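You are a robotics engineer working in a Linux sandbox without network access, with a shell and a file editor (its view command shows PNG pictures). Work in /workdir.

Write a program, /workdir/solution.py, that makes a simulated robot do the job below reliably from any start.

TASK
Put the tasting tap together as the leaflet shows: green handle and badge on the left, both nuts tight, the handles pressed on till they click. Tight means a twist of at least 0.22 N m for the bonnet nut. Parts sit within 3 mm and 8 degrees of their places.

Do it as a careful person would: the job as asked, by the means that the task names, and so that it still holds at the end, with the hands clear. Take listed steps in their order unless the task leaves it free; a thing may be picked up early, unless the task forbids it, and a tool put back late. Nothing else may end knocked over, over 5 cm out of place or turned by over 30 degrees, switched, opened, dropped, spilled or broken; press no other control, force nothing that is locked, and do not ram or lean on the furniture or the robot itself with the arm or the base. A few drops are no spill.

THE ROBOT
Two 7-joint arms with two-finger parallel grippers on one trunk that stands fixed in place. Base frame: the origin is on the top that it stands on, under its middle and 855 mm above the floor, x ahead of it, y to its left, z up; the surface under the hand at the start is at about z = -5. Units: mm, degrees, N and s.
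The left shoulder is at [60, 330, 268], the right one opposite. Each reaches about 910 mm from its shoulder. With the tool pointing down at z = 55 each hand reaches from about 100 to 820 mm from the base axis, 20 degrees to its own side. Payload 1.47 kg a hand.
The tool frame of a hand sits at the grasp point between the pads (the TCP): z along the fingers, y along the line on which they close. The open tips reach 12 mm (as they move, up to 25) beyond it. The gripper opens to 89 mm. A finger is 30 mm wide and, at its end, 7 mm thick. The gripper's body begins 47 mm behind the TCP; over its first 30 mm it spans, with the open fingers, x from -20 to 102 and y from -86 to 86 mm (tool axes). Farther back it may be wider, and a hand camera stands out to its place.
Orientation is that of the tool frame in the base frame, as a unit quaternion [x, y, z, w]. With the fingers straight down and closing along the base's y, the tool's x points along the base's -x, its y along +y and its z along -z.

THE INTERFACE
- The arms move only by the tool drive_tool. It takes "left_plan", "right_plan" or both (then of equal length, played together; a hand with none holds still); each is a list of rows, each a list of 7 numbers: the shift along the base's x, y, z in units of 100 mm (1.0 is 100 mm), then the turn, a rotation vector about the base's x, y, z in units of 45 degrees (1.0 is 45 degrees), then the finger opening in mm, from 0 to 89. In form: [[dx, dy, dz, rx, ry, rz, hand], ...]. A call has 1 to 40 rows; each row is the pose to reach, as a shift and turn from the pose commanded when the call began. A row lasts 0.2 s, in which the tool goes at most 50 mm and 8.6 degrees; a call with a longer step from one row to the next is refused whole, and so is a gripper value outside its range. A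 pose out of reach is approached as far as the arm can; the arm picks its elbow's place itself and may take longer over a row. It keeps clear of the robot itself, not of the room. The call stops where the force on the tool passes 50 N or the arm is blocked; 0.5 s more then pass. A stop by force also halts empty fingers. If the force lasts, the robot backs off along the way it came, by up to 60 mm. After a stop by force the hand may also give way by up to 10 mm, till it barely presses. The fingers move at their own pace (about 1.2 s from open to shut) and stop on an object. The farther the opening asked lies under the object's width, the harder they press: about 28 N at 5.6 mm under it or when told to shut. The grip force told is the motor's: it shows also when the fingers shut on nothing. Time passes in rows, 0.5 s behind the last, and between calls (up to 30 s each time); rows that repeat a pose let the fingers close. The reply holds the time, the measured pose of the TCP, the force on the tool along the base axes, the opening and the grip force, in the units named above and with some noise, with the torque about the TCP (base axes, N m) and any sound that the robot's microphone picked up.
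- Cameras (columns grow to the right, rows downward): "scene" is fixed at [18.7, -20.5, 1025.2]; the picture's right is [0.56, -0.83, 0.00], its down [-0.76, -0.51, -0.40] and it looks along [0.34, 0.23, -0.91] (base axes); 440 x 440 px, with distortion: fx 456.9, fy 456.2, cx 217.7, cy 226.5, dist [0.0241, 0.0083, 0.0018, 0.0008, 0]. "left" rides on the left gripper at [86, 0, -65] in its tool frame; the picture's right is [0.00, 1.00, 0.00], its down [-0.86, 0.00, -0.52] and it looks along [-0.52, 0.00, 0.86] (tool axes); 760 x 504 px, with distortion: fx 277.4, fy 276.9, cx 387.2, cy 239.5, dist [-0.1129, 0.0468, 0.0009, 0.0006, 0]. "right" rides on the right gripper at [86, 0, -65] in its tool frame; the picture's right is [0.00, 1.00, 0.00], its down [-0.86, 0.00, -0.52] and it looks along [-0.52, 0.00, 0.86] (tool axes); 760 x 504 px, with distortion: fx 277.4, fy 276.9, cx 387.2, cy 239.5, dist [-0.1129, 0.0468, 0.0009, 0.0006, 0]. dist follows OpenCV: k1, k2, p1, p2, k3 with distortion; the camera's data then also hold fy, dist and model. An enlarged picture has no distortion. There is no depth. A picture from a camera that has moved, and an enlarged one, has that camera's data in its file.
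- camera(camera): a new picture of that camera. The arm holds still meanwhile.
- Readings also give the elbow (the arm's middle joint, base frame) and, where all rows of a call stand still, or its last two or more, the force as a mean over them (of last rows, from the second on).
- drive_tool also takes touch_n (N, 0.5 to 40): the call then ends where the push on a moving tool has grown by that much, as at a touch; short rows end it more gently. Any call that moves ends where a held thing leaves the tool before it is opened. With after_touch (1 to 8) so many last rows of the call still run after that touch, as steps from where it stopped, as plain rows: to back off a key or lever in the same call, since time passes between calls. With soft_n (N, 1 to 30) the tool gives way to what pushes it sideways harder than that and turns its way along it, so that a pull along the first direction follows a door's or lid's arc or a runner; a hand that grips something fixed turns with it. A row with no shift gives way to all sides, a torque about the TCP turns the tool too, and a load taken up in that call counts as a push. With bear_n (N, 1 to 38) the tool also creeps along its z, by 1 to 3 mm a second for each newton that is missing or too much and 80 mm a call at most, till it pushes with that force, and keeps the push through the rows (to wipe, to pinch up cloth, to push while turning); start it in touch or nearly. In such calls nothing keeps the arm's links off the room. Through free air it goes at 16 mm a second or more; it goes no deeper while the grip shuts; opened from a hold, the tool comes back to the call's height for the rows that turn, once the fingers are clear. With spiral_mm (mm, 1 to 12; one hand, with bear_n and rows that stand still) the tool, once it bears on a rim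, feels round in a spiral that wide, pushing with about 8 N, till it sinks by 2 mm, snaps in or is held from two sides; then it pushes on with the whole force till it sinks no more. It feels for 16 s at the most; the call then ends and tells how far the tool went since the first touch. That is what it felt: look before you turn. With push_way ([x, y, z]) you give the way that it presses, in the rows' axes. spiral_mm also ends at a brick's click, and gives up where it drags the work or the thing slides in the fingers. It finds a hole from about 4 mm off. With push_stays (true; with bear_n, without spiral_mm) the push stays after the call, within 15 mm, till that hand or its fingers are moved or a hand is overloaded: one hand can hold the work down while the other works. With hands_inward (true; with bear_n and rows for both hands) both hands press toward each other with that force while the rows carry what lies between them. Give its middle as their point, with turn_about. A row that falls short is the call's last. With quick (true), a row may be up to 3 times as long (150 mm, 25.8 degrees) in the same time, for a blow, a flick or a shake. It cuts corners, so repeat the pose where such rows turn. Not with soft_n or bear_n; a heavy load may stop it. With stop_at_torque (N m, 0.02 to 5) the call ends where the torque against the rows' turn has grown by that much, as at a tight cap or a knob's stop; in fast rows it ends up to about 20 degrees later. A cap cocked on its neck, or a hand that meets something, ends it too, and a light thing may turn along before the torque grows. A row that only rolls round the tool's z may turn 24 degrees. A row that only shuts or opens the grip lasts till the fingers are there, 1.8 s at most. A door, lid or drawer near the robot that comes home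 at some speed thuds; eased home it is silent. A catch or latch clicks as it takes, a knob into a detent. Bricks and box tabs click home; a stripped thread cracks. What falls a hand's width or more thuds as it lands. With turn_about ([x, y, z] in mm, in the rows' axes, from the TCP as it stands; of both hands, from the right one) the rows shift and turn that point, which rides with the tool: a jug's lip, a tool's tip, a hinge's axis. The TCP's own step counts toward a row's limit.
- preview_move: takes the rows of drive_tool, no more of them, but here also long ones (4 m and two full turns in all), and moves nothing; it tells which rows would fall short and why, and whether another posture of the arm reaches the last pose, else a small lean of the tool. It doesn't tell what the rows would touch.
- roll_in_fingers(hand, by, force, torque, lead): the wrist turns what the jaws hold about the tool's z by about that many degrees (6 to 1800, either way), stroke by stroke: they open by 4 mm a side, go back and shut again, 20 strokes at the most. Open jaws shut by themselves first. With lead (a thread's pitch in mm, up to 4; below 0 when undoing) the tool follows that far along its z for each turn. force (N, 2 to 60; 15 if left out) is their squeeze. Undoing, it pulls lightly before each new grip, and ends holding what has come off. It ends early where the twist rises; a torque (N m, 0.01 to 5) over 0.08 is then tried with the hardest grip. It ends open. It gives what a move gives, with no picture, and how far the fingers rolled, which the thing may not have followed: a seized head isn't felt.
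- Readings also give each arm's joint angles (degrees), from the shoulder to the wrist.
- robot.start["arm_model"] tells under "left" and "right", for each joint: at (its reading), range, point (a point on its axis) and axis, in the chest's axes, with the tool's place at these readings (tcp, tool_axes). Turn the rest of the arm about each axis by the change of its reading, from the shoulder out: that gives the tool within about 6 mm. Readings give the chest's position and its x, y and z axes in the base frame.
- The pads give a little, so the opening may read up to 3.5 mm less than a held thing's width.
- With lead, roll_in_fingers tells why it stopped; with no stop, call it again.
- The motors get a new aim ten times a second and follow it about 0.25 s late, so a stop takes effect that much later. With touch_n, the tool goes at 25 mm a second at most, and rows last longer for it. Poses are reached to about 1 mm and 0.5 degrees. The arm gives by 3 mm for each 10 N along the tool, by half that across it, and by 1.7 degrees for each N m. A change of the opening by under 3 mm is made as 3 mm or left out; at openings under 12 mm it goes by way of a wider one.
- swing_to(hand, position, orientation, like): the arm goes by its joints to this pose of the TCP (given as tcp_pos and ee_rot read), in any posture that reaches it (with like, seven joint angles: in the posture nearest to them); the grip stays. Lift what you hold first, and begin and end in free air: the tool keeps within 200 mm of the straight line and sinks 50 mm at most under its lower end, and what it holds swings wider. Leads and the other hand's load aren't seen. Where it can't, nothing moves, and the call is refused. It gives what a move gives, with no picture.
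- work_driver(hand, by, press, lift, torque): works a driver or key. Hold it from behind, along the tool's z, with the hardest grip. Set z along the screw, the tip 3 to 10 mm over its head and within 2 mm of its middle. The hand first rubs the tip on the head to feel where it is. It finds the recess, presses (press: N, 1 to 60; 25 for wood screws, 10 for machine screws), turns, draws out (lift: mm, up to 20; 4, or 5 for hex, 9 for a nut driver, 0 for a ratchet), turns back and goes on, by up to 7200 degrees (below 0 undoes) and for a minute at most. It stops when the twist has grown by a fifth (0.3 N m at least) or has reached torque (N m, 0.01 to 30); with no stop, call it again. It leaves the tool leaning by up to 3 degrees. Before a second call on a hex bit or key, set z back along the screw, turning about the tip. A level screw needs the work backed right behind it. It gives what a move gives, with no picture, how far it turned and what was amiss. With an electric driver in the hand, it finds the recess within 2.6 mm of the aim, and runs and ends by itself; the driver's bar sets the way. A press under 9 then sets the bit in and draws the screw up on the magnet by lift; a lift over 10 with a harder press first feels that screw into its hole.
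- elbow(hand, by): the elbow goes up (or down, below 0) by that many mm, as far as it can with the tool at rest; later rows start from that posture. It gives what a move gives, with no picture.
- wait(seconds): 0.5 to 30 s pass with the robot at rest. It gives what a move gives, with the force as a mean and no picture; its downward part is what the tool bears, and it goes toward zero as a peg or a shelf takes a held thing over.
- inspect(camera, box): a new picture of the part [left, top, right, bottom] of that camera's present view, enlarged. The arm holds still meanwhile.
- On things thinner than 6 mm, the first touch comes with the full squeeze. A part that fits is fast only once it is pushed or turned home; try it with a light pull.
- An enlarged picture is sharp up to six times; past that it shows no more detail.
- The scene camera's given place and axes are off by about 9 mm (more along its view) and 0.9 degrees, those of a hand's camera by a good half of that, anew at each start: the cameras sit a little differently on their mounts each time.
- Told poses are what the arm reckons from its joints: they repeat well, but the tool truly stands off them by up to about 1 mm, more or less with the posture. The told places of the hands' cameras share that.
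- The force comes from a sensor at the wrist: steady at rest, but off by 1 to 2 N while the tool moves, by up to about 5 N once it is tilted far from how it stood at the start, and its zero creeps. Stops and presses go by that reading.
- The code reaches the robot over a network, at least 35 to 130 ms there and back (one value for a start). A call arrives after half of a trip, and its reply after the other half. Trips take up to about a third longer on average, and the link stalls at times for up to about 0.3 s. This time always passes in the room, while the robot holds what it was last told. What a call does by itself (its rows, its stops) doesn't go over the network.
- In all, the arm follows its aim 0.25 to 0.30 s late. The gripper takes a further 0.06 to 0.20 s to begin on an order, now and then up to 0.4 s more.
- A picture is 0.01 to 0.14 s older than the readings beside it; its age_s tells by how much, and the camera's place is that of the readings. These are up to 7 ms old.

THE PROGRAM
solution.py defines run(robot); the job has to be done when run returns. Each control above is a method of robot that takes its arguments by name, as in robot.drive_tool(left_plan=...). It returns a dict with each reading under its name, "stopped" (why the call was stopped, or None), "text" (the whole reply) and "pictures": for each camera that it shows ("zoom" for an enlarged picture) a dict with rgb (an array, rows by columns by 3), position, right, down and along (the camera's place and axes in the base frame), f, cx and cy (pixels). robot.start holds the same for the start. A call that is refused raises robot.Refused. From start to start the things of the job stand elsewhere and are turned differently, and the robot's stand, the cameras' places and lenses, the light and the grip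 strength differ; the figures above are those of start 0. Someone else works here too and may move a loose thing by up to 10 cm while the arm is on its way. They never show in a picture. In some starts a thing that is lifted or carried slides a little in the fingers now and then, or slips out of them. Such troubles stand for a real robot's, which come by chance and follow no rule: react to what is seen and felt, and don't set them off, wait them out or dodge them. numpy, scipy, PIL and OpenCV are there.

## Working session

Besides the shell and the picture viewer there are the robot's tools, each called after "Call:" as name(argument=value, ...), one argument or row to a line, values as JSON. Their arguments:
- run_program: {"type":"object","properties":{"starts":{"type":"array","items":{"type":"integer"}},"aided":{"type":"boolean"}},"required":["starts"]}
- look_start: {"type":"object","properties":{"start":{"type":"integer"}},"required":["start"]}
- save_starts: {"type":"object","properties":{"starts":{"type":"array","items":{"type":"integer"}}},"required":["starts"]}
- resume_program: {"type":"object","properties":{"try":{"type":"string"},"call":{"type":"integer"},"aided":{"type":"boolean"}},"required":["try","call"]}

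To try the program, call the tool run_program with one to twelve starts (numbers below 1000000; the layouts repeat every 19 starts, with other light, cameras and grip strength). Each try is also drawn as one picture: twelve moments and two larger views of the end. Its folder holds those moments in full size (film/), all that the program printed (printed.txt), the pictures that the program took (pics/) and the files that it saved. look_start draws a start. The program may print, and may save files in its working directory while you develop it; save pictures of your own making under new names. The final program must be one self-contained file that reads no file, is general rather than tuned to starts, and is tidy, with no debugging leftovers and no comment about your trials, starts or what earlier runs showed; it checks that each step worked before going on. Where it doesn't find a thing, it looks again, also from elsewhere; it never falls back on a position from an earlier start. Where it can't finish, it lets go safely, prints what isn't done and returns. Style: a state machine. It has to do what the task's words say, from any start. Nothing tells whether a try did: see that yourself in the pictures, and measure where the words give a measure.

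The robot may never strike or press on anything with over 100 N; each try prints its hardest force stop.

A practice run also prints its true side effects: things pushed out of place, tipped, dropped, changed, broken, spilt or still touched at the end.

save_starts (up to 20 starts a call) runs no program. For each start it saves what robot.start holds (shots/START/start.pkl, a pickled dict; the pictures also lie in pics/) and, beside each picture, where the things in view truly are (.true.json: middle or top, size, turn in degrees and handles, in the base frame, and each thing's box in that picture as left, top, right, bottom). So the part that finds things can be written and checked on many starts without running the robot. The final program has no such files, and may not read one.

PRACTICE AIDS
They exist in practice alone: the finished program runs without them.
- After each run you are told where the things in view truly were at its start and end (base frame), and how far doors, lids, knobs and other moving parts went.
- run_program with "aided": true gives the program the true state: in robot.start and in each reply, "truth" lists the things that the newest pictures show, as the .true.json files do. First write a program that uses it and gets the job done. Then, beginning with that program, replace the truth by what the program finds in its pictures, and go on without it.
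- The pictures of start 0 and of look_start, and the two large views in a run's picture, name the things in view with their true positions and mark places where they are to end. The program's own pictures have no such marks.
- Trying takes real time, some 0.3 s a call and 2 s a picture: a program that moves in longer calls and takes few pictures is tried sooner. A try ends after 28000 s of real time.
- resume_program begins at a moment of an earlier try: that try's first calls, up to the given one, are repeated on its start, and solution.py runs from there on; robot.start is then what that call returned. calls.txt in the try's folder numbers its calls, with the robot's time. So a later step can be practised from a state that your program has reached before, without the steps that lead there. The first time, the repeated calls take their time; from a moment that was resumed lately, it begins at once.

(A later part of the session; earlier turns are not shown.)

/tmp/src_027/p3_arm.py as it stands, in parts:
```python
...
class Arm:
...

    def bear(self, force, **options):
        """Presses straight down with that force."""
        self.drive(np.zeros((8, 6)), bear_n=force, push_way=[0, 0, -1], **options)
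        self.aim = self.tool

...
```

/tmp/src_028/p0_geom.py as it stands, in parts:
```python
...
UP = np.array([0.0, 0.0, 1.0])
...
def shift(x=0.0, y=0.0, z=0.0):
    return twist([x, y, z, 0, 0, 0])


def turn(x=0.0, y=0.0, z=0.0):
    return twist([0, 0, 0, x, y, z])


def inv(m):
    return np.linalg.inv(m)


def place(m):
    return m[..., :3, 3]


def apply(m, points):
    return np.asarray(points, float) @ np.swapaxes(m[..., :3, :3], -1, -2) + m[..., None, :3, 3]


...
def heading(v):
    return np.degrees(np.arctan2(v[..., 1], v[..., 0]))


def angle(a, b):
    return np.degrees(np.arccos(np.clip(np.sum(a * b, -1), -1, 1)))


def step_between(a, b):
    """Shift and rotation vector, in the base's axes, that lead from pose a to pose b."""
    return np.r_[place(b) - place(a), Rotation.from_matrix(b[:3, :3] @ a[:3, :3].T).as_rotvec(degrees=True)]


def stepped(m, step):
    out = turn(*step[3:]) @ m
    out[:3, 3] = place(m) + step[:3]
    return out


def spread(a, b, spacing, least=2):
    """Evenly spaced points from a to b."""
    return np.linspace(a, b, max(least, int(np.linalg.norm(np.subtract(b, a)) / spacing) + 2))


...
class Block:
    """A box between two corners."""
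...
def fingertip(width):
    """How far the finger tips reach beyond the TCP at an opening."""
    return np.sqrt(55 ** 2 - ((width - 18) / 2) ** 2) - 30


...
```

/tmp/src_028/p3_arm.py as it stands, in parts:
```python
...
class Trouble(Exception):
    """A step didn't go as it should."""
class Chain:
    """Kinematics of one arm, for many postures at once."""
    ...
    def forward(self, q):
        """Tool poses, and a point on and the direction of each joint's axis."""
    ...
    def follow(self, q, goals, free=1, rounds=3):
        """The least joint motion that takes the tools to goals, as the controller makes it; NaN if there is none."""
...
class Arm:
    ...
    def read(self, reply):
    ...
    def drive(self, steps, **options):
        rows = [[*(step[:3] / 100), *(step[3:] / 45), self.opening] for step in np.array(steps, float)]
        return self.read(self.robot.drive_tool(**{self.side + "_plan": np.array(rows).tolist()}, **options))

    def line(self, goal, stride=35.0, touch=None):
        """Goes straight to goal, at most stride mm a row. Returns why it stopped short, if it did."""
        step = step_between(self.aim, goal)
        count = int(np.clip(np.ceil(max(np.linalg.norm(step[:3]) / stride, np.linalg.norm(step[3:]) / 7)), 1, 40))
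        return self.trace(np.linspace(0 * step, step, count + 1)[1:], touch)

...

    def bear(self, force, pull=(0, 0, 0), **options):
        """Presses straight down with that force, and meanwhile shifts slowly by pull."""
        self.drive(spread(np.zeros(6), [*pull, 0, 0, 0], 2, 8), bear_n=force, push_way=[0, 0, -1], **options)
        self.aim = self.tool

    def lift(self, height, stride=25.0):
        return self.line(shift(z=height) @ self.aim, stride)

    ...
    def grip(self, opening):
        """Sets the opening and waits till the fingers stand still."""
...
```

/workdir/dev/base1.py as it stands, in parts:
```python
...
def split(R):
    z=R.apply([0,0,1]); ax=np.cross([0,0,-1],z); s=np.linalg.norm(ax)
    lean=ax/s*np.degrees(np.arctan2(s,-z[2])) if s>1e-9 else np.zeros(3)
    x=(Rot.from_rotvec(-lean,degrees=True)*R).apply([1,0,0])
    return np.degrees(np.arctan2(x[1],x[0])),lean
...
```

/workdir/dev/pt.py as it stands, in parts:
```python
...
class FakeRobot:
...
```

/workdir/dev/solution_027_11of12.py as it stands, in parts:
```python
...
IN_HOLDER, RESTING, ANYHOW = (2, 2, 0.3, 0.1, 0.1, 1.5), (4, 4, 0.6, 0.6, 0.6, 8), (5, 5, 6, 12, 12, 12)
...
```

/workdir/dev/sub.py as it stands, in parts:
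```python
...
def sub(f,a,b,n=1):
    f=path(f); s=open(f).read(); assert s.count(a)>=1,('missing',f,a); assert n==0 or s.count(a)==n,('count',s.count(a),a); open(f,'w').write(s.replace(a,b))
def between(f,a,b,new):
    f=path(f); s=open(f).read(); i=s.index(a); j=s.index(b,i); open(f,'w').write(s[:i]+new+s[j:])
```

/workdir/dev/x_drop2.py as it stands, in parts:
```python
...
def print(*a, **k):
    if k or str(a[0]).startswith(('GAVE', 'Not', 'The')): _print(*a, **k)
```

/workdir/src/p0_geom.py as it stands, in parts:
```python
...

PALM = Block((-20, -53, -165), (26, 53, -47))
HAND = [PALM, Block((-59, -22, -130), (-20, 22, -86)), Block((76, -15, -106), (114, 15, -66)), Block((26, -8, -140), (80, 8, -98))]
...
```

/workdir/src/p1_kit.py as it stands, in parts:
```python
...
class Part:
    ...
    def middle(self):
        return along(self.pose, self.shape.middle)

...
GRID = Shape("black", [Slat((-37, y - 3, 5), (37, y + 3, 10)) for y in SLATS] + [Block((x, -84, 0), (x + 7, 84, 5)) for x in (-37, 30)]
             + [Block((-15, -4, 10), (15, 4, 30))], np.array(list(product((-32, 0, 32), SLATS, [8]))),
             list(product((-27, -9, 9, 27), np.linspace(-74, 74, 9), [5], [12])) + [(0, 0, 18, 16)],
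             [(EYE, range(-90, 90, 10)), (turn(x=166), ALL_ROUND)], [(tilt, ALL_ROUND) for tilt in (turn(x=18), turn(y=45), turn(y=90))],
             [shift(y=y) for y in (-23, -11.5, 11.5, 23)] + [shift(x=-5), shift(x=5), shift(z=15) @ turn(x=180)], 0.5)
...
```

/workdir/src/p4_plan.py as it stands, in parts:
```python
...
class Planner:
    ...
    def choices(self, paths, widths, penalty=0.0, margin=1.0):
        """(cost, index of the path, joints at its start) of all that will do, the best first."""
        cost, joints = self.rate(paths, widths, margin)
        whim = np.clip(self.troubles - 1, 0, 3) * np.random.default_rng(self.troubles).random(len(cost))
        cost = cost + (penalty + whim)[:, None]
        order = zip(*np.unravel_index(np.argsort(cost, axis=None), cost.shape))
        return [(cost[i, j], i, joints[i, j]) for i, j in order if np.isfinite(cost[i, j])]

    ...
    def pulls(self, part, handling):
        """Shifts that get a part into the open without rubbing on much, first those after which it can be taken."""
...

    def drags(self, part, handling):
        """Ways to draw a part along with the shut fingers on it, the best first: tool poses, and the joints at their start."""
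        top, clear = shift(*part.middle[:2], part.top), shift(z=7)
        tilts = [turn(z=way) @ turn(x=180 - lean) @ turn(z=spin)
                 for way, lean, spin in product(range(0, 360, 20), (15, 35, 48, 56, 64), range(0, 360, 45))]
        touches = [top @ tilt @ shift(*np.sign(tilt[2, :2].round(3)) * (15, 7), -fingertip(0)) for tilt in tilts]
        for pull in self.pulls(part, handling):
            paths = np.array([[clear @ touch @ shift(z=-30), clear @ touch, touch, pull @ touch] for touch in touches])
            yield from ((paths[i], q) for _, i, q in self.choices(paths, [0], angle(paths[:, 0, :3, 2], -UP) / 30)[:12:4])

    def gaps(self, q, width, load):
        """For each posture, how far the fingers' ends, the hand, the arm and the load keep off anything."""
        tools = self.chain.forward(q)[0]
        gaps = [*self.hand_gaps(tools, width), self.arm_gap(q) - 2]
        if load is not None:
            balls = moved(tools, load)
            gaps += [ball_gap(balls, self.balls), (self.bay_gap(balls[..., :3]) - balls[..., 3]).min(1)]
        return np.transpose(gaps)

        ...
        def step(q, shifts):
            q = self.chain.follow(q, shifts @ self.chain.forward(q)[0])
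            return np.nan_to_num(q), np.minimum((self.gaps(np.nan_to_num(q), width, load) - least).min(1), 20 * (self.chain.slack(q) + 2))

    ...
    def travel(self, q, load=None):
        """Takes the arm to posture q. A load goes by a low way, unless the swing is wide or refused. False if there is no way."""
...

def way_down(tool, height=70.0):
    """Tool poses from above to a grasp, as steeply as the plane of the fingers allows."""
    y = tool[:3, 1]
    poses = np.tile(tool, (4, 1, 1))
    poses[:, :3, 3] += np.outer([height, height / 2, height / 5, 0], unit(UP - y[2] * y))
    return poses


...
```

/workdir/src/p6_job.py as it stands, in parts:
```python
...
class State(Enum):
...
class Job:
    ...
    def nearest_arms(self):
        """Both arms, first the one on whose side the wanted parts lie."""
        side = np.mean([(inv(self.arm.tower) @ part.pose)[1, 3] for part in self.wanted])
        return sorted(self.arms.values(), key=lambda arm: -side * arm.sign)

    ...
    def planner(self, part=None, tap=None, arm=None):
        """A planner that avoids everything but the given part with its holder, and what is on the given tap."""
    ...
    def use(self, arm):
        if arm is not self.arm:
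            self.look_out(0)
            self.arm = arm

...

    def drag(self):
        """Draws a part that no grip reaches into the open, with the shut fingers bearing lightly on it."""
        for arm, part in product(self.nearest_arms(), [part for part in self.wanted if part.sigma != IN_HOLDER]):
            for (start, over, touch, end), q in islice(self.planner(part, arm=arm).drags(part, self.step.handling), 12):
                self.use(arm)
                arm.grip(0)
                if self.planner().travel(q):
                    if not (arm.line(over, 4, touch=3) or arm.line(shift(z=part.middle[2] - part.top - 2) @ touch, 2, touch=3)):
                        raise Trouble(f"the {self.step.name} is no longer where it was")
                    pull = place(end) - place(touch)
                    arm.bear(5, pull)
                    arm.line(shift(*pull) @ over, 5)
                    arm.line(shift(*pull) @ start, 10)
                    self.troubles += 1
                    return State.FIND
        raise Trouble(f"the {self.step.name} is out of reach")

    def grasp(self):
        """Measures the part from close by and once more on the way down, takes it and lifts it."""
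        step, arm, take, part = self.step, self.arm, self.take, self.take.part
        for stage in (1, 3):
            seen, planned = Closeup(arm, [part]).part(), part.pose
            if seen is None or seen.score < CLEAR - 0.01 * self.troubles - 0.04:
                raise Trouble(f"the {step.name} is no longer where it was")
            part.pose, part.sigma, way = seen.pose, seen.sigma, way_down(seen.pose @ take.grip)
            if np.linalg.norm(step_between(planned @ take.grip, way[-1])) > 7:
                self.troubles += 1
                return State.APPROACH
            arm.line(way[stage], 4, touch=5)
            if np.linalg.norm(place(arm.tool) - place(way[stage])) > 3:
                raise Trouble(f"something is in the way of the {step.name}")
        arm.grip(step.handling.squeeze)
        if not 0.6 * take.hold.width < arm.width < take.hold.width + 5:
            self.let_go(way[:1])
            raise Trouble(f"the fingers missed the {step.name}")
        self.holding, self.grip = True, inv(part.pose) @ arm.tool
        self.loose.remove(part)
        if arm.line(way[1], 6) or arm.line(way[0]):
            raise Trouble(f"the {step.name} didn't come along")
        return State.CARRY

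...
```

```bash
cd /workdir && Q=1 sh dev/lc.sh 209 628 656 190; cat src/p5_find.py
```

```text
[628] seen BADGE_green (90.1,-253.9,0.0 t0.1@177 x@0) H s0.84
[629] seen HANDLE_green (-9.8,-253.8,0.1 t0.0@-69 x@-0) H s0.79
[630] seen BADGE_white (90.1,-169.1,0.1 t0.1@-132 x@0) H s0.81
[631] seen HANDLE_white (-10.0,-169.2,0.1 t0.1@-36 x@-0) H s0.87
[633] seen LEVER (-4.9,38.9,18.6 t90.2@23 x@-157) R s0.75
[633] cpu 21
[633] approach right lever
[633] drag right lever
[634] swing r (20.1,-279.8,400.2 t0.1@132 x@-90) q [31 -13 2 101 0 92 120] w 40.0 dq 3 
[635] drive l (20.2,250.3,400.4 t0.1@-47 x@90) q [-18 -29 0 115 0 95 76] w 0.0 
[636] drive l (19.9,250.3,459.3 t0.1@-47 x@90) q [-18 -25 0 101 0 104 76] w 0.0 
[637] swing l (2.9,111.3,433.1 t48.1@127 x@37) q [-21 -56 -3 140 44 81 16] w 0.0 dq 1 
[638] drive l (22.2,89.6,72.8 t48.1@126 x@37) q [59 -60 -112 170 -94 9 76] w 0.0 
[639] drive l (35.2,71.3,52.9 t48.1@126 x@36) q [66 -71 -117 164 -112 17 92] w 0.0 T 
[640] drive l (35.6,71.2,41.2 t48.1@126 x@36) q [67 -74 -119 162 -115 18 92] F [1.1 -0.1 0.7] w 0.0 T | TOUCH
[641] drive l (37.8,118.0,31.9 t48.7@126 x@36) q [66 -62 -124 162 -95 5 70] F [0.8 -3.7 4.7] w 0.0 {'bear_n': 5, 'push_way': [0, 0, -1]} 
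[642] drive l (39.5,123.7,50.8 t47.5@126 x@36) q [61 -60 -116 166 -82 8 61] w 0.0 
[643] drive l (25.2,138.5,74.2 t47.7@127 x@36) q [45 -65 -107 171 -69 19 48] w 0.0 
[643] find right lever
[644] drive l (45.3,155.7,219.3 t47.8@127 x@36) q [39 -82 -68 164 -41 46 53] w 0.0 the left forearm leant on something, up to 47 N | | stops so far: 1 | stopped in row 8 (left hand): the arm
[644] TROUBLE find right lever Trouble('the left arm stopped on its way (stopped in row 8 (left hand): the arm was blocked)')
[644] recover right lever
[645] drive l (45.3,154.7,233.4 t47.7@126 x@36) q [40 -82 -65 163 -39 48 54] w 0.0 the left forearm leant on something, up to 11 N | | stops so far: 1
[646] drive l (45.0,153.7,236.8 t47.7@126 x@36) q [40 -82 -64 162 -38 48 54] w 0.0 the left forearm leant on something, up to 26 N | | stops so far: 2 | stopped in row 2 (left hand): the arm
[647] drive l (43.8,153.3,236.6 t47.6@126 x@36) q [40 -82 -64 163 -38 48 54] w 40.0 the left forearm leant on something, up to 4 N | | stops so far: 2
[647] finish right lever
[647] GAVEUP right lever
[647] find left seal ring
[648] drive l (42.4,149.8,281.7 t47.3@126 x@36) q [43 -83 -56 158 -32 53 58] w 40.0 the left forearm leant on something, up to 58 N | | stops so far: 3 | stopped in row 4 (left hand): the ar
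[648] TROUBLE find left seal ring Trouble('the left arm stopped on its way (stopped in row 4 (left hand): the arm was blocked)')
[648] recover left seal ring
[649] drive l (42.0,148.8,295.5 t47.2@126 x@35) q [44 -82 -53 156 -31 54 58] w 40.0 the left forearm leant on something, up to 5 N | | stops so far: 3
[650] drive l (40.0,146.7,326.8 t47.1@126 x@35) q [46 -82 -48 153 -28 57 60] w 40.0 the left forearm leant on something, up to 67 N | | stops so far: 4 | stopped in row 2 (left hand): the ar
[651] drive l (40.6,145.8,325.8 t47.1@126 x@35) q [46 -82 -49 153 -28 57 60] w 40.0 | stops so far: 4
[651] find left seal ring
[652] drive l (39.6,143.5,415.6 t46.7@126 x@35) q [52 -75 -39 139 -20 65 64] w 40.0 the left forearm leant on something, up to 50 N | | stops so far: 4
[653] swing l (39.3,146.7,413.8 t45.8@126 x@36) q [51 -75 -39 139 -20 66 64] w 40.0 dq 43 the left forearm leant on something, up to 59 N | | hardest press of base, trunk or arm so far: 34 N
[653] TROUBLE find left seal ring Trouble('the left arm stopped on its way (stopped (left hand): the arm was blocked)')
[653] recover left seal ring
[654] drive l (39.6,146.5,413.0 t45.8@126 x@36) q [51 -75 -39 139 -20 66 64] w 40.0 | hardest press of base, trunk or arm so far: 34 N | stops so far: 5
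[654] find left seal ring
[655] swing l (20.5,250.0,399.9 t0.3@70 x@90) q [14 -32 -20 114 -11 96 89] w 40.0 dq 0 | hardest press of base, trunk or arm so far: 34 N | stops so far: 5
# ---------------------------------------------------------------- finding things

# How far a part may be shifted and turned from where it is thought to be
IN_HOLDER, RESTING = (2, 2, 0.3, 0.1, 0.1, 1.5), (4, 4, 0.6, 0.6, 0.6, 8)
HELD_OUT, ANYHOW = (2, 2, 2, 3, 3, 3), (5, 5, 6, 12, 12, 12)


def within(points, corners, margin=0.0):
    low, high = corners
    return ((points[..., :2] > np.subtract(low, margin)) & (points[..., :2] < np.add(high, margin))).all(-1)


def find_board(views):
    """The tower's rough pose from where the blue board shows, and how well that fits, from 0 to 1."""
    pitch, blue = 4.0, []
    for view in views:
        colours, seen, points = view.from_above(EYE, (-60, -760), (860, 860), 4, pitch)
        blue.append(tint(colours, "blue") * seen)
    blue = np.mean(blue, 0).astype(np.float32)
    spots = np.stack(np.meshgrid(np.arange(-300, 301, pitch), np.arange(-420, 421, pitch)), -1)
    fits = []
    for yaw in np.arange(-40, 40.1, 1.0):
        local = spots @ turn(z=yaw)[:2, :2]
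        board = within(local, BOARD) & (local[..., 0] < RAIL) & ~within(local, BASE)
        pattern = np.where(board, 1.0, -1.5 * within(local, BOARD, 40)) / board.sum()
        _, score, _, (i, j) = cv2.minMaxLoc(cv2.matchTemplate(blue, pattern.astype(np.float32), cv2.TM_CCORR))
        fits.append((shift(*points[j + spots.shape[0] // 2, i + spots.shape[1] // 2]) @ turn(z=yaw), score))
    return max(fits, key=lambda fit: fit[1])


def colour_cast(view, tower):
    """How much more red, green and blue than usual the board shows."""
    colours, seen, points = view.from_above(tower, *BOARD, 0, 4.0)
    bare = colours[seen & ~within(apply(inv(tower), points), BASE, 20)]
    return np.clip(np.median((bare + 1) / (bare[:, 1:2] + 1), 0) / BOARD_COLOUR, 0.8, 1.25) if len(bare) else 1.0


class Calibration:
    """Finds the tower and how a camera sits on its hand, from looks at both collars from several sides."""
    BETWEEN = shift(-30, 0, COLLAR_Z)
    TOPS = np.array([(0, -57.5, 16), (0, 57.5, 16)])
    SIGMA = np.array([3, 3, 7, 0.4, 0.4, 0.4, 15, 15, 8, 0.02, 0.02, 3])

    def __init__(self, arm):
        self.arm, self.rough, self.looks, self.error = arm, arm.tower, [], np.inf

    def poses(self, x):
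        mount, tower = twist((x * self.SIGMA).reshape(2, 6))
        return mount, self.rough @ tower

    def misfit(self, x):
        mount, tower = self.poses(x)
        misses = np.array([np.cross(apply(inv(camera @ mount) @ tower @ self.BETWEEN, self.TOPS), rays) for camera, rays in self.looks])
        return np.r_[misses.mean(1), 2 * (misses[:, 0] - misses[:, 1])].ravel()

    def look(self):
        arm = self.arm
        guess = arm.tower @ self.BETWEEN
        view = arm.zoom(apply(guess, COLLARS.extent), 15 if self.looks else 35)
        fit = Fitter(view, COLLARS, guess, (9, 9, 6, 0.7, 0.5, 2)).fit(3)
        if fit.good:
            self.looks.append((view.told, unit(apply(inv(view.pose) @ fit.pose, self.TOPS))))
            x = least_squares(lambda x: np.r_[self.misfit(x) / 0.4, x], np.zeros(12)).x
            arm.mount, arm.tower = self.poses(x)
            self.error = np.abs(self.misfit(x)).max()


def ground(points):
    """Height of the bench, the board, the tower's base or the tray under points of the tower's frame."""
    return np.max([np.where(within(points, (low[:2], high[:2])), high[2], -FAR) for low, high in BAY[:4]], 0)


class Closeup:
    """An enlarged picture of where a part is thought to be, and what can be made out in it."""

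    def __init__(self, arm, guesses):
        self.shape, self.guesses, self.to_tower = guesses[0].shape, guesses, inv(arm.tower)
        self.view = arm.zoom(np.concatenate([apply(part.pose, self.shape.extent) for part in guesses]), 8 + self.shape.size / 5)

    def hover(self, pose):
        """How far the part would be above anything that could bear it; below 0, how deep it would be sunk in."""
        gaps = [box_gap(apply(self.to_tower @ pose, self.shape.extent), low, high).min() for low, high in BAY[:5]]
        return min(*gaps[:3], max(min(gaps), 0))

    def grounded(self, pose):
        """The pose moved along the line of sight till the part rests on something."""
        sight = self.view.eye - along(pose, self.shape.middle)
        return shift(*-self.hover(pose) * sight / sight[2]) @ pose

    def judge(self, pose, sigma):
        """Fits the part near a pose. Gives its merit, the part with a score that allows for how likely it is to lie so, and the fit."""
        fit = Fitter(self.view, self.shape.look(pose), pose, sigma).fit()
        doubt = np.interp(self.hover(fit.pose), [-20, -1, 2, 30], [0.4, 0, 0, 0.12]) * (sigma != IN_HOLDER) + 0.04 * (sigma == ANYHOW)
        doubt += 0.5 * (self.shape.middle > TALL and angle(fit.pose[:3, 2], UP) > 135)
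        doubt += 0.5 * ramp(self.view.shows(apply(fit.pose, self.shape.extent)).mean(), 0.6, 0.2)
        return fit.score - doubt + 0.25 * (fit.cover + fit.colour), Part(self.shape, fit.pose, sigma, fit.score - doubt), fit

    def part(self):
        """The part at or near one of the guesses, or None."""
        verdicts = []
        for guess in self.guesses:
            verdicts.append(self.judge(guess.pose, guess.sigma))
            if guess.sigma == IN_HOLDER and verdicts[-1][1].score > 0.6:
                return verdicts[-1][1]
        merit, part, fit = max(verdicts, key=itemgetter(0))
        while fit.score > 0.3 and part.sigma != IN_HOLDER:
            poses = [part.pose, self.grounded(part.pose)] + [part.pose @ echo for echo in self.shape.echoes]
            best = max((self.judge(*case) for case in product(poses, {part.sigma, ANYHOW})), key=itemgetter(0))
            if best[0] < merit + 0.01:
                break
            merit, part, fit = best
        if self.hover(part.pose) < 0:
            part.pose = self.grounded(part.pose)
        return part if fit.good and part.score > 0.45 else None


class Search:
    """Looks for loose parts: colours in one view suggest where they are, enlarged pictures confirm it."""

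    def __init__(self, arm, view, before, known):
        self.arm, self.view = arm, view
        spots = np.stack(np.meshgrid(np.arange(-300.0, 260, 4), arm.sign * np.arange(-110.0, 480, 4), 0.0), -1).reshape(-1, 3)
        spots[:, 2] = ground(spots)
        free = (spots[:, 0] < RAIL) | (spots[:, 1] < LEAFLET_END) & ~within(spots, BOARD, (15, 0))
        self.spots = spots[view.shows(apply(arm.tower, spots)) & free]
        self.telling = np.maximum(self.board(), self.changes(before))
        self.open = np.ones(view.rgb.shape[:2], np.float32)
        self.explain(known)

    def board(self):
        """Where the blue board lies in the picture."""
        blue = within(self.spots, BOARD, -6) & ~within(self.spots, BASE, 6)
        board = np.zeros(self.view.rgb.shape[:2], np.float32)
        u, v = self.view.project(apply(self.arm.tower, self.spots[blue])).astype(int).T
        board[v, u] = 1
        return cv2.morphologyEx(board, cv2.MORPH_CLOSE, np.ones((7, 7)))

    def changes(self, before):
        """Where the picture differs from an earlier one from the same place."""
        marks = apply(self.arm.tower, self.spots[::37])
        warp = cv2.findHomography(before.project(marks), self.view.project(marks))[0]
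        now, then = (np.log(cv2.GaussianBlur(rgb, (0, 0), 0.9) + 15) for rgb in (
            self.view.rgb, cv2.warpPerspective(before.rgb, warp, self.view.size.tolist(), borderMode=cv2.BORDER_REPLICATE)))
        then += np.median(now - then, (0, 1))
        excess = np.maximum(now - cv2.dilate(then, None), cv2.erode(then, None) - now).mean(2)
        return cv2.morphologyEx(ramp(excess, 0.03, 0.08), cv2.MORPH_CLOSE, np.ones((9, 9)))

    def explain(self, balls):
        """Leaves out what these balls cover."""
        radii = self.view.picture["f"] * balls[:, 3] / np.linalg.norm(balls[:, :3] - self.view.eye, axis=1)
        for uv, radius in zip(self.view.project(balls[:, :3]), radii):
            cv2.circle(self.open, np.clip(uv, -9999, 9999).astype(int).tolist(), int(radius + 1), 0, -1)

    def share(self, mask, shape, poses):
        """How much of the shape's core the mask covers, at each pose."""
        return self.view.sample(mask, self.view.project(apply(poses.reshape(-1, 4, 4), shape.core))).mean(1)

    def mask(self, shape):
        """Where the shape's colour shows. Shades of grey tell something only against the board or where they are new."""
        mask = tint(self.view.rgb, shape.colour) * self.open
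        if shape.colour in GREYS:
            mask *= self.telling
        if shape.colour == "steel":
            lightness = np.log(cv2.GaussianBlur(self.view.rgb.min(2), (0, 0), 0.8) + 15)
            streaks = ramp(cv2.morphologyEx(lightness, cv2.MORPH_TOPHAT, np.ones((11, 11))), 0.12, 0.3)
            mask *= streaks * (1 - 0.5 * tint(self.view.rgb, "black"))
        too_wide = ramp(cv2.GaussianBlur(mask, (0, 0), shape.size / 4), 0.3, 1.0)
        return cv2.GaussianBlur(mask, (0, 0), 0.8) * (1 - too_wide)

    def guesses(self, shape):
        """Parts that the colours suggest: in the holders first, then resting anywhere in any way they can."""
        view, tower, mask = self.view, self.arm.tower, self.mask(shape)
        held = [Part(shape, tower @ shift(*spot), IN_HOLDER) for spot in HOLDERS.get(shape, ()) if spot[1] * self.arm.sign > 0]
        voted = [(1 + self.share(mask, shape, part.pose)[0], part) for part in held if view.shows([part.middle])[0]]
        near = cv2.dilate(mask, np.ones((9, 9)))
        for (tilt, headings), sigma in [*product(shape.rests, [RESTING]), *product(shape.perches, [ANYHOW])]:
            turns = np.array([shape.resting(tilt, a) for a in headings])
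            uv = np.clip(view.project(apply(tower, self.spots + along(turns[0], shape.middle))), 0, view.size - 1).astype(int)
            spots = self.spots[near[uv[:, 1], uv[:, 0]] > 0.35]
            spots = spots[::1 + len(spots) * len(headings) // 30000]
            poses = (tower @ twist(np.c_[spots, 0 * spots])[:, None] @ turns).reshape(-1, 4, 4) if len(spots) else tower[None]
            votes = self.share(mask, shape.look(tilt), poses)
            for _ in range(8):
                best = poses[votes.argmax()]
                if votes.max() > 0.3:
                    voted.append((votes.max(), Part(shape, best, sigma)))
                same = np.linalg.norm(along(poses, shape.middle) - along(best, shape.middle), axis=1) < 30
                alike = (angle(poses[:, :3, 2], best[:3, 2]) < 50) | (votes < 0.75 * votes.max())
                votes[same & alike] = 0
        return [part for _, part in sorted(voted, key=lambda vote: -vote[0])]

    def parts(self, shape, count):
        """Up to count parts of this shape, the clearest first."""
        view, guesses, found = self.view, self.guesses(shape), []
        while sum(part.score > CLEAR for part in found) < count:
            guesses = [part for part in guesses if self.share(self.open, shape, part.pose) > 0.4]
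            if not guesses:
                break
            ray = unit(guesses[0].middle - view.eye)
            rivals = [part for part in guesses if np.linalg.norm(np.cross(part.middle - view.eye, ray)) < 30]
            guesses = [part for part in guesses if part not in rivals]
            if part := Closeup(self.arm, rivals).part():
                found.append(part)
                if part.score > CLEAR:
                    self.explain(part.balls)
        return clearest(found, count)


def clearest(parts, count):
    """That many of the parts at the most, none of them twice, the clearest first."""
    parts = sorted(parts, key=lambda part: -part.score)
    return [part for i, part in enumerate(parts) if all(np.linalg.norm(part.middle - other.middle) > 12 for other in parts[:i])][:count]
```

```bash
cd /workdir && cat dev/pt.py | head -60; cat dev/fu.py; cat dev/sub.py; ls runs | sed 's/_start.*//' | uniq -c | tail -12
```

```text
exec(open('/workdir/dev/vt.py').read())
import time
class FakeRobot:
    def __init__(s,n): s.start=pickle.load(open(f'/workdir/shots/{n}/start.pkl','rb'))
def setq(arm,q): arm.q=q; arm.tool=arm.aim=arm.chain.forward(q[None])[0][0]
HD={1:(196,),2:(132,241),3:(-12,),5:(187,),7:(155,-72),8:(-84,-62),9:(197,206),10:(123,-85),11:(111,),15:(196,100),17:(156,),18:(31,)}
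def parts(n):
    T=tower(n); out=[]
    for t in layout(n)[2]:
        c=np.array(t['centre']); p=apply(inv(T),[c])[0]
        if t['name']=='bonnet nut':
            d=(-1,0) if p[0]<-140 else (0,-1); R=turn(z=heading(T[:3,0])+heading(np.array(d)))@turn(y=t['tilt']); out.append([NUT,shift(*c)@R@shift(z=-10)])
        if t['name']=='tap handle': out.append([HANDLES['white' if p[1]>-190 else 'green'],shift(*c)@turn(z=heading(T[:3,0])+(HD[n][int(p[1]>-190)] if t['tilt']>20 else 0))@turn(y=t['tilt'])@shift(z=-42)])
    for sh,p in((GRID,(90,225,0)),(LEVER,(-10,190,0)),(LEVER,(-10,280,0)),(RING,(-95,190,12)),(RING,(-95,280,12)),(BADGES['green'],(90,-255,0)),(BADGES['white'],(90,-170,0))): out.append([sh,T@shift(*p)])
    return out
def park(a): return [[a.tower@shift(20,250 if a.sign>0 else -280,400)@turn(z=90*a.sign)@turn(x=180)]]
def test(n):
    r=FakeRobot(n); A={h:Arm(r,h) for h in('left','right')}; T=tower(n); P=parts(n); done=[]; o=f'{n}:'; t0=time.time()
    for a in A.values(): a.tower=T
    oth=lambda a:A['right' if a.side=='left' else 'left']
    hold=moved(T,np.array([(-10,190,8,16),(-10,280,8,16),(-95,190,8,10),(-95,280,8,10),(90,-255,8,15),(90,-170,8,15),(-10,-255,18,6),(-10,-170,18,6),(-10,-255,8,6),(-10,-170,8,6)],float))
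    balls=lambda ex=None,tap=0: np.concatenate([hold if ex is None or ex[1][2,2]<.9 else hold[np.linalg.norm(hold[:,:2]-place(ex[1])[:2],axis=1)>12]]+[moved(p[1],p[0].balls) for p in P if p is not ex]+[moved(T@s.seat,s.shape.balls) for s in done if s.tap!=tap]+[moved(T@TAPS[k]@shift(z=COLLAR_Z),COLLAR.balls) for k in TAPS if k!=tap])
    def gopark(a):
        pl=Planner(a,oth(a),balls()); ch=sorted(pl.choices(np.array(park(a)),[60]),key=lambda c:c[0]+apart(a.q,c[2]))
        for c in ch[:8]:
            if pl.route(a.q,c[2],60) is not None: setq(a,c[2]); return ''
        return ' NOPARK'+a.side
    a=A['left']; over=apply(inv(T),[place(a.tool)])[0,1]-250
    for k in range(int(max(over,0)/10)): setq(a,a.chain.follow(a.q[None],shift(*(-10*T[:3,1]))@a.tool)[0])
    for a in A.values(): o+=gopark(a)
    for st in leaflet():
        c=[p for p in P if p[0] is st.shape]
        if not c: o+=' (none)'; continue
        p=c[0]; a=A['left' if apply(inv(T),[place(p[1])])[0,1]>0 else 'right']
        if st.name=='left bonnet nut': o+=gopark(A['left'])
        tk=Planner(a,oth(a),balls(p)); pu=Planner(a,oth(a),balls(p,st.tap or 0)); ok=None; w=st.handling.width+20
        tr=transfers(tk,pu,p[1],T@st.seat,st.handling,w)
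        if not tr or tr[0].cost>8: w-=11; tr=transfers(tk,pu,p[1],T@st.seat,st.handling,w); o+=' -'
        for k,t in enumerate(tr[:10]):
            r1=tk.route(a.q,t.take_q,w); r2=r1 and tk.route(t.take_q,t.put_q,st.handling.width,moved(inv(t.take_grip),st.shape.balls))
            if r2: ok=t; break
        if ok: o+=f' {st.name.split()[-1][0]}[{t.cost:.1f} t{angle(t.take_grip[:3,2],-UP):.0f}{"F" if flipped(t.take_q) else ""}{"*"*k}{"v"*(len(r1)+len(r2)-4)}]'; setq(a,t.put_q)
        else: o+=f' {st.name.upper()}({len(tr)})'
        P=[x for x in P if x is not p]; done.append(st)
    print(o+gopark(A['right']),round(time.time()-t0),'s',flush=True)
if __name__=='__main__':
    for n in map(int,sys.argv[1:]): test(n)
# exec this; job=until(layout, state, stepname[, nth]) runs the fake till that state begins
__name__='x'
exec(open('/workdir/dev/fake.py').read())
class Stop(BaseException): pass
def until(n,state,name,nth=1,skip=False):
    global R
    R=Fake(n); os.makedirs(f'/tmp/fake/u',exist_ok=True); os.chdir(f'/tmp/fake/u'); D.state=''
    D.job=job=Job(_Proxy(R)); f=getattr(job,state); c=[0]
    def g():
        if job.step.name==name:
            c[0]+=1
            if c[0]==nth: raise Stop
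        return f()
    setattr(job,state,g)
    if skip:
        while job.step.name!=name:
            st=job.todo.pop(0); job.done.append(st)
            p=next(p for p in R.P if p[0] is st.shape and p[1][2,3]<100); p[1]=R.T@st.seat
    try: job.run()
    except Stop: pass
    delattr(job,state)
    return job
def why(pl,tools,width):
    names=['pad','back','link','knuckle']*2+['palm','box','camera','stalk']; T=pl.arm.tower
    for tool in tools:
        c=apply(inv(tool),pl.balls[:,:3]); G=np.array([box_gap(c,b.low,b.high)-pl.balls[:,3] for b in fingers(width)+HAND]); i,j=np.unravel_index(G.argmin(),G.shape)
        print('   ',_rel(tool@turn(x=180),pl.arm),names[i],round(G.min(),1),moved(inv(T),pl.balls[j:j+1])[0].round(),'bay',np.ravel(pl.hand_gaps(tool[None],width)).round(1))
import glob
def path(f): return f if f.startswith('/') else glob.glob('/workdir/src/'+f+'*')[0]
def sub(f,a,b,n=1):
    f=path(f); s=open(f).read(); assert s.count(a)>=1,('missing',f,a); assert n==0 or s.count(a)==n,('count',s.count(a),a); open(f,'w').write(s.replace(a,b))
def between(f,a,b,new):
    f=path(f); s=open(f).read(); i=s.index(a); j=s.index(b,i); open(f,'w').write(s[:i]+new+s[j:])
      1 018
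     10 019
      2 020
      6 021
      6 022
      6 023
      7 024
      6 025
     11 026
     12 027
      6 028
      1 029
```

```bash
cd /workdir && cat > dev/dv.py <<'EOF'
# model-vs-real posture deviation of long drives: python dev/dv.py 'runs/02[1-8]_*'
import sys,re,glob; A=sys.argv[1:]; sys.argv=sys.argv[:1]; __name__='x'
exec(open('/workdir/dev/pt.py').read())
r=FakeRobot(0); C={h:Chain(r.start,{'l':'left','r':'right'}[h]) for h in 'lr'}
out=[]
for d in sorted(glob.glob(A[0])):
    try: L=open(d+'/log.txt').read().split('\n')
    except: continue
    last={}; st=''
    for l in L:
        if 'STATE' in l: st=l.split('STATE')[1]
        m=re.match(r'\[(\d+) \d+s\]\s+(\w+) ([lr]) .*? q \[([^]]*)\]',l)
        if not m: continue
        q=np.array(m[4].split(),float); h=m[3]; c=C[h]
        if m[2]=='drive' and h in last:
            a,b=c.forward(np.array([last[h],q]))[0]; s=step_between(a,b)
            if np.linalg.norm(s[:3])>25:
                p=last[h][None]; j4=0; j6=999; ws=999
                for t in np.linspace(0,1,int(np.linalg.norm(s[:3])/30)+2)[1:]:
                    p=c.follow(p,stepped(a,t*s)); 
                    if np.isnan(p).any(): break
                    P=c.forward(p)[1][0]; j4=max(j4,p[0,3]); j6=min(j6,abs(p[0,5])); ws=min(ws,np.linalg.norm((P[5]-P[1])[:2]))
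                out.append((np.abs(p[0]-q).max(),d[5:],m[1],h,st,np.linalg.norm(s[:3]),j4,j6,ws,p[0],q))
        last[h]=q
pickle.dump(out,open('/tmp/dv.pkl','wb'))
print(len(out))
for o in sorted(out,key=lambda o:-np.nan_to_num(o[0],nan=999))[:30]: print('%.0f %s %s %s %s len %.0f J4 %.0f J6 %.0f ws %.0f'%o[:9],o[9].round(),o[10])
j=np.array([(o[0],o[6],o[7],o[8]) for o in out])
for lo,hi in((0,150),(150,160),(160,165),(165,168),(168,171),(171,174),(174,177),(177,190)):
    k=(j[:,1]>=lo)&(j[:,1]<hi); print(lo,hi,k.sum(),np.nanpercentile(j[k,0],[50,90,100]).round() if k.any() else '')
EOF
python dev/dv.py 'runs/02[1-8]_*'
```

```text
6106
nan 028_start218 496 r  drag right lever len 26 J4 0 J6 999 ws 999 [nan nan nan nan nan nan nan] [ 37. -35.  15. 181. -86.   4. -73.]
193 028_start209 638 l  drag right lever len 361 J4 175 J6 38 ws 120 [ -5. -18.   2. 171.  99.  38. -53.] [  59.  -60. -112.  170.  -94.    9.   76.]
149 028_start218 497 r  find right lever len 372 J4 186 J6 17 ws 97 [  76.  -58.  -12.  135.  -32.   74. -142.] [ -27.  -41.   30.  110. -144.  -75.  -28.]
116 028_start218 953 r  recover green badge len 63 J4 179 J6 36 ws 138 [  71.  -15.   -2.  177.   54.  -36. -155.] [ 146.   57. -118.  174.  -62.  -47.  -50.]
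69 028_start209 170 r  approach drip grid len 103 J4 109 J6 81 ws 403 [  6.  28.  95. 109. -50.  81.  13.] [  38.   97.  134.  107. -110.  148.   23.]
29 024_start58 95 l  insert drip grid len 48 J4 174 J6 23 ws 169 [  3. -34.  61. 174.  39.  23.  34.] [ 16. -28.  39. 176.  10.  19.  53.]
28 028_start218 946 r  drag green badge len 393 J4 177 J6 4 ws 153 [  39.   17.   19.  173.   28.  -59. -136.] [  66.   16.   -9.  174.   22.  -56. -127.]
23 025_start92 1109 r  approach white badge len 91 J4 174 J6 12 ws 171 [-15.  -6.  63. 173.  33. -37.  22.] [  8.  -3.  41. 172.  37. -39.  17.]
20 028_start218 1247 r  approach white badge len 357 J4 173 J6 0 ws 165 [  7.  15.  24. 170.   4. -56.  -9.] [ 26.  14.   4. 170.   0. -56.  -3.]
19 022_start38 95 l  insert drip grid len 47 J4 176 J6 14 ws 157 [  8. -26.  47. 176.  23.  14.  36.] [ 15. -24.  34. 177.   4.  13.  48.]
19 028_start218 1201 r  approach white badge len 360 J4 173 J6 2 ws 174 [ -0.  15.  27. 170.  -1. -56.  -7.] [ 18.  14.   8. 170.  -5. -56.  -1.]
19 028_start218 1224 r  approach white badge len 364 J4 173 J6 4 ws 165 [  9.  16.  23. 170.   4. -56.  -9.] [ 27.  15.   4. 170.   0. -56.  -3.]
19 028_start218 1270 r  approach white badge len 364 J4 173 J6 4 ws 165 [  7.  16.  25. 170.   5. -56. -10.] [ 25.  15.   6. 170.   1. -56.  -4.]
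18 028_start213 125 l  grasp drip grid len 38 J4 174 J6 59 ws 158 [-24. -60.  54. 174.  52.  59. -10.] [ -9. -49.  37. 176.  34.  48.   3.]
16 022_start38 90 l  carry drip grid len 152 J4 174 J6 57 ws 146 [ 15. -68.  49. 174.  42.  57.  26.] [ 25. -60.  37. 176.  26.  50.  37.]
16 025_start84 125 l  grasp drip grid len 38 J4 180 J6 25 ws 138 [  33.  -33.   39.  180.   30.   25. -148.] [  40.  -31.   26.  181.   14.   23. -139.]
15 025_start92 1060 r  approach white badge len 90 J4 173 J6 12 ws 173 [ -8.  -4.  56. 172.  35. -38.  19.] [  7.  -3.  42. 172.  37. -39.  17.]
14 025_start84 122 l  grasp drip grid len 39 J4 176 J6 45 ws 152 [  22.  -49.   47.  176.   41.   45. -159.] [  32.  -44.   34.  177.   27.   40. -149.]
14 023_start25 525 l  grasp right seal ring len 34 J4 173 J6 48 ws 172 [-25. -34.  53. 173.  51.  48.  18.] [-14. -29.  39. 174.  41.  42.  25.]
13 025_start92 480 l  carry right lever len 91 J4 174 J6 1 ws 167 [ 42. -36. -50. 168. -77.  -1.  36.] [ 37. -35. -45. 170. -64.  -4.  26.]
12 025_start81 787 r  approach green handle len 145 J4 177 J6 1 ws 129 [   4.  -30.   33.  168. -106.    1.  133.] [  16.  -28.   21.  170. -102.    7.  126.]
11 028_start218 491 r  drag right lever len 362 J4 176 J6 2 ws 135 [  23.  -21.   28.  167. -104.    2.  -54.] [  34.  -20.   17.  168. -102.    6.  -58.]
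11 028_start201 353 l  drag right lever len 335 J4 163 J6 16 ws 200 [  22.  -12.   25.  160.  -82.   16. -111.] [  33.  -11.   14.  160.  -83.   18. -110.]
10 028_start213 128 l  grasp drip grid len 34 J4 178 J6 35 ws 146 [ -9. -38.  41. 178.  38.  35.   2.] [ -2. -36.  31. 179.  28.  32.   9.]
10 021_start39 82 l  grasp drip grid len 34 J4 171 J6 17 ws 184 [-47. -22.  55. 171.  54.  17. -35.] [-39. -19.  45. 172.  45.  14. -28.]
10 023_start31 266 l  approach drip grid len 151 J4 132 J6 62 ws 369 [ 95.  18. -77. 132.  10.  62. 165.] [ 99.  28. -83. 131.  20.  64. 156.]
10 021_start39 79 l  grasp drip grid len 32 J4 170 J6 39 ws 184 [-54. -43.  60. 170.  60.  39. -38.] [-45. -36.  50. 171.  50.  32. -31.]
8 023_start25 522 l  grasp right seal ring len 31 J4 171 J6 66 ws 173 [-31. -51.  54. 171.  53.  66.  16.] [-23. -45.  46. 172.  46.  60.  21.]
7 023_start23 194 l  approach drip grid len 150 J4 173 J6 63 ws 155 [ 32. -61.  49. 173.  44.  63.  58.] [ 38. -56.  42. 174.  37.  58.  64.]
7 023_start27 1024 r  approach green handle len 150 J4 158 J6 4 ws 226 [ 70.  -3. -35. 149. 111.   9.  63.] [ 63.  -3. -28. 149. 111.   9.  63.]
0 150 3267 [ 0.  1. 69.]
150 160 1214 [0. 1. 7.]
160 165 673 [ 0.  1. 11.]
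165 168 421 [0. 1. 3.]
168 171 291 [ 0.  1. 10.]
171 174 172 [ 0.  3. 23.]
174 177 56 [  0.  13. 193.]
177 190 12 [  4. 106. 149.]
```

```bash
cd /workdir && python - <<'EOF'
exec(open('/workdir/dev/sub.py').read())
between('p4','    def drags(self','    def gaps(self','''    def drags(self, part, handling):
        """Ways to draw a part along with the shut fingers, the best first: tool poses, and the joints at their start.
        The finger tips catch in the slats of the grid, and go down behind anything else."""
        hooks, clear = np.array([hook(*angles) for angles in product(range(0, 360, 20), (15, 35, 48, 56), range(0, 360, 45))]), shift(z=12)
        for pull in self.pulls(part, handling):
            lane = shift(*part.middle[:2]) @ turn(z=heading(place(pull)))
            x, y, z = apply(inv(lane) @ part.pose, part.shape.extent).T
            rear = x[np.abs(y) < 15].min()
            spot = (0, 0, z.max()) if part.shape is GRID else (rear - 3, 0, z[(np.abs(y) < 15) & (x < rear + 6)].max())
            paths = np.array([[clear @ tool @ shift(z=-30), clear @ tool, tool, pull @ tool] for tool in lane @ shift(*spot) @ hooks])
            yield from ((paths[i], q) for _, i, q in self.choices(paths, [0], angle(paths[:, 0, :3, 2], -UP) / 30)[:12:4])

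''')
sub('p4','def way_down(tool','''def hook(way, lean, spin):
    """A leaning pose of the shut fingers in which they reach 5 mm below the origin and touch it from behind."""
    tilt = turn(z=way) @ turn(x=180 - lean) @ turn(z=spin)
    dots = apply(tilt, SHUT_PADS)
    level = dots[:, 2].min() + 5
    x, y, _ = dots[dots[:, 2] < level + 1].T
    return shift(-x.max(), -y[x > x.max() - 3].mean(), -level) @ tilt


def way_down(tool''')
sub('p0','PALM = Block','SHUT_PADS = Block((-15, -7, fingertip(0) - 20), (15, 7, fingertip(0))).dots(1)\nPALM = Block')
between('p6','    def drag(self','    def grasp(self','''    def drag(self):
        """Draws a part that no grip reaches into the open, gently and only as far as nothing resists."""
        for arm, part in product(self.nearest_arms(), [part for part in self.wanted if part.sigma != IN_HOLDER]):
            for (_, over, hooked, end), q in islice(self.planner(part, arm=arm).drags(part, self.step.handling), 12):
                self.use(arm)
                arm.grip(0)
                if self.planner().travel(q):
                    if not arm.line(over, 4, touch=3):
                        arm.line(shift(z=part.middle[2] - part.top if part.shape is GRID else 0) @ hooked, 2, touch=3)
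                    arm.lift(-1)
                    arm.line(end @ inv(hooked) @ arm.aim, 3, touch=10)
                    arm.line(shift(z=12) @ arm.aim, 5, touch=10)
                    arm.line(arm.aim @ shift(z=-30), 5, touch=10)
                    self.troubles += 1
                    return State.FIND
        raise Trouble(f"the {self.step.name} is out of reach")

''')
sub('p3','''    def bear(self, force, pull=(0, 0, 0), **options):
        """Presses straight down with that force, and meanwhile shifts slowly by pull."""
        self.drive(spread(np.zeros(6), [*pull, 0, 0, 0], 2, 8), bear_n''','''    def bear(self, force, **options):
        """Presses straight down with that force."""
        self.drive(np.zeros((8, 6)), bear_n''')
EOF
diff /tmp/src_027/p3_arm.py src/p3_arm.py; Q=1 sh dev/lc.sh 201 352 362 200; grep -n "STATE drag" runs/028_start*/log.txt | awk '{print $1,$2,$5,$6,$7}' | tr '\n' ';'
```

```text
[352] swing l (-54.8,-14.3,424.5 t34.8@163 x@112) q [54 -39 3 130 -25 66 -173] w 0.0 dq 1 
[353] drive l (-55.2,-14.0,94.3 t35.1@163 x@112) q [33 -11 14 160 -83 18 -110] w 0.0 
[354] drive l (-38.2,-18.9,69.8 t35.1@163 x@112) q [31 -3 13 155 -97 18 -98] w 0.0 T 
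[355] drive l (-38.5,-19.4,59.3 t35.1@163 x@112) q [31 0 13 154 -101 19 -94] w 0.0 T | TOUCH
[356] drive l (-86.6,-14.0,50.7 t35.7@163 x@112) q [36 -3 18 159 -98 23 -88] F [4. -0.5 6.5] w 0.0 {'bear_n': 5, 'push_way': [0, 0, -1]} 
[357] drive l (-90.1,-12.4,66.9 t34.7@163 x@113) q [36 -8 18 161 -88 21 -98] w 0.0 
[358] drive l (-104.7,-7.8,94.8 t34.7@163 x@113) q [40 -18 17 166 -71 21 -113] w 0.0 
[358] find right lever
[359] drive l (-104.6,-7.8,454.1 t34.6@164 x@113) q [63 -42 4 126 -26 77 -167] F [1. 0.1 -0.2] w 0.0 
[360] swing l (29.8,185.3,460.0 t0.3@155 x@10) q [8 -23 1 101 0 102 26] w 0.0 dq 1 
[361] drive l (29.6,185.1,400.4 t0.1@92 x@10) q [8 -26 1 114 0 92 26] w 0.0 
runs/028_start200/log.txt:161:[167 264s] drip grid ;runs/028_start201/log.txt:219:[218 351s] drip grid ;runs/028_start201/log.txt:366:[349 549s] right lever ;runs/028_start201/log.txt:421:[406 638s] right lever ;runs/028_start201/log.txt:489:[471 741s] right lever ;runs/028_start201/log.txt:541:[525 847s] right lever ;runs/028_start201/log.txt:638:[630 1002s] right lever ;runs/028_start201/log.txt:665:[655 1057s] right lever ;runs/028_start201/log.txt:902:[872 1451s] green badge ;runs/028_start201/log.txt:952:[928 1563s] green badge ;runs/028_start201/log.txt:993:[975 1655s] green badge ;runs/028_start201/log.txt:1041:[1031 1766s] green badge ;runs/028_start201/log.txt:1081:[1077 1857s] green badge ;runs/028_start201/log.txt:1129:[1131 1959s] green badge ;runs/028_start201/log.txt:1178:[1188 2064s] green badge ;runs/028_start201/log.txt:1191:[1196 2068s] white badge ;runs/028_start201/log.txt:1202:[1203 2075s] white badge ;runs/028_start201/log.txt:1213:[1210 2083s] white badge ;runs/028_start201/log.txt:1225:[1218 2092s] white badge ;runs/028_start201/log.txt:1236:[1225 2099s] white badge ;runs/028_start201/log.txt:1247:[1232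 2106s] white badge ;runs/028_start201/log.txt:1258:[1240 2118s] white badge ;runs/028_start201/log.txt:1268:[1247 2124s] white badge ;runs/028_start201/log.txt:1278:[1254 2130s] white badge ;runs/028_start203/log.txt:121:[140 228s] drip grid ;runs/028_start203/log.txt:320:[323 523s] drip grid ;runs/028_start203/log.txt:818:[764 1206s] green badge ;runs/028_start203/log.txt:840:[784 1250s] green badge ;runs/028_start203/log.txt:862:[804 1289s] green badge ;runs/028_start203/log.txt:884:[824 1324s] green badge ;runs/028_start203/log.txt:906:[844 1368s] green badge ;runs/028_start203/log.txt:928:[864 1410s] green badge ;runs/028_start203/log.txt:950:[884 1455s] green badge ;runs/028_start209/log.txt:349:[335 553s] right lever ;runs/028_start209/log.txt:419:[409 661s] right lever ;runs/028_start209/log.txt:486:[480 782s] right lever ;runs/028_start209/log.txt:555:[553 892s] right lever ;runs/028_start209/log.txt:596:[592 959s] right lever ;runs/028_start209/log.txt:637:[633 1036s] right lever ;runs/028_start209/log.txt:797:[765 1240s] green badge ;runs/028_start209/log.txt:825:[790 1319s] green badge ;runs/028_start209/log.txt:856:[819 1376s] green badge ;runs/028_start209/log.txt:877:[838 1411s] green badge ;runs/028_start209/log.txt:896:[855 1462s] green badge ;runs/028_start209/log.txt:1089:[1008 1850s] white badge ;runs/028_start209/log.txt:1107:[1024 1885s] white badge ;runs/028_start209/log.txt:1127:[1042 1922s] white badge ;runs/028_start209/log.txt:1145:[1058 1955s] white badge ;runs/028_start209/log.txt:1163:[1074 1985s] white badge ;runs/028_start209/log.txt:1183:[1092 2029s] white badge ;runs/028_start213/log.txt:163:[172 262s] drip grid ;runs/028_start213/log.txt:289:[305 494s] drip grid ;runs/028_start213/log.txt:369:[388 637s] drip grid ;runs/028_start213/log.txt:617:[612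 996s] right lever ;runs/028_start213/log.txt:650:[644 1052s] right lever ;runs/028_start213/log.txt:1102:[1039 1695s] green badge ;runs/028_start213/log.txt:1127:[1060 1739s] green badge ;runs/028_start213/log.txt:1477:[1374 2395s] white badge ;runs/028_start213/log.txt:1502:[1396 2449s] white badge ;runs/028_start213/log.txt:1529:[1420 2496s] white badge ;runs/028_start218/log.txt:169:[176 267s] drip grid ;runs/028_start218/log.txt:402:[384 575s] right lever ;runs/028_start218/log.txt:488:[475 717s] right lever ;runs/028_start218/log.txt:504:[486 745s] right lever ;runs/028_start218/log.txt:765:[765 1165s] right lever ;runs/028_start218/log.txt:822:[823 1252s] right lever ;runs/028_start218/log.txt:966:[942 1445s] green badge ;runs/028_start218/log.txt:1000:[970 1550s] green badge ;runs/028_start218/log.txt:1027:[995 1595s] green badge ;runs/028_start218/log.txt:1048:[1014 1651s] green badge ;runs/028_start218/log.txt:1186:[1134 1921s] white badge ;runs/028_start218/log.txt:1209:[1155 1956s] white badge ;runs/028_start218/log.txt:1235:[1177 2003s] white badge ;
```

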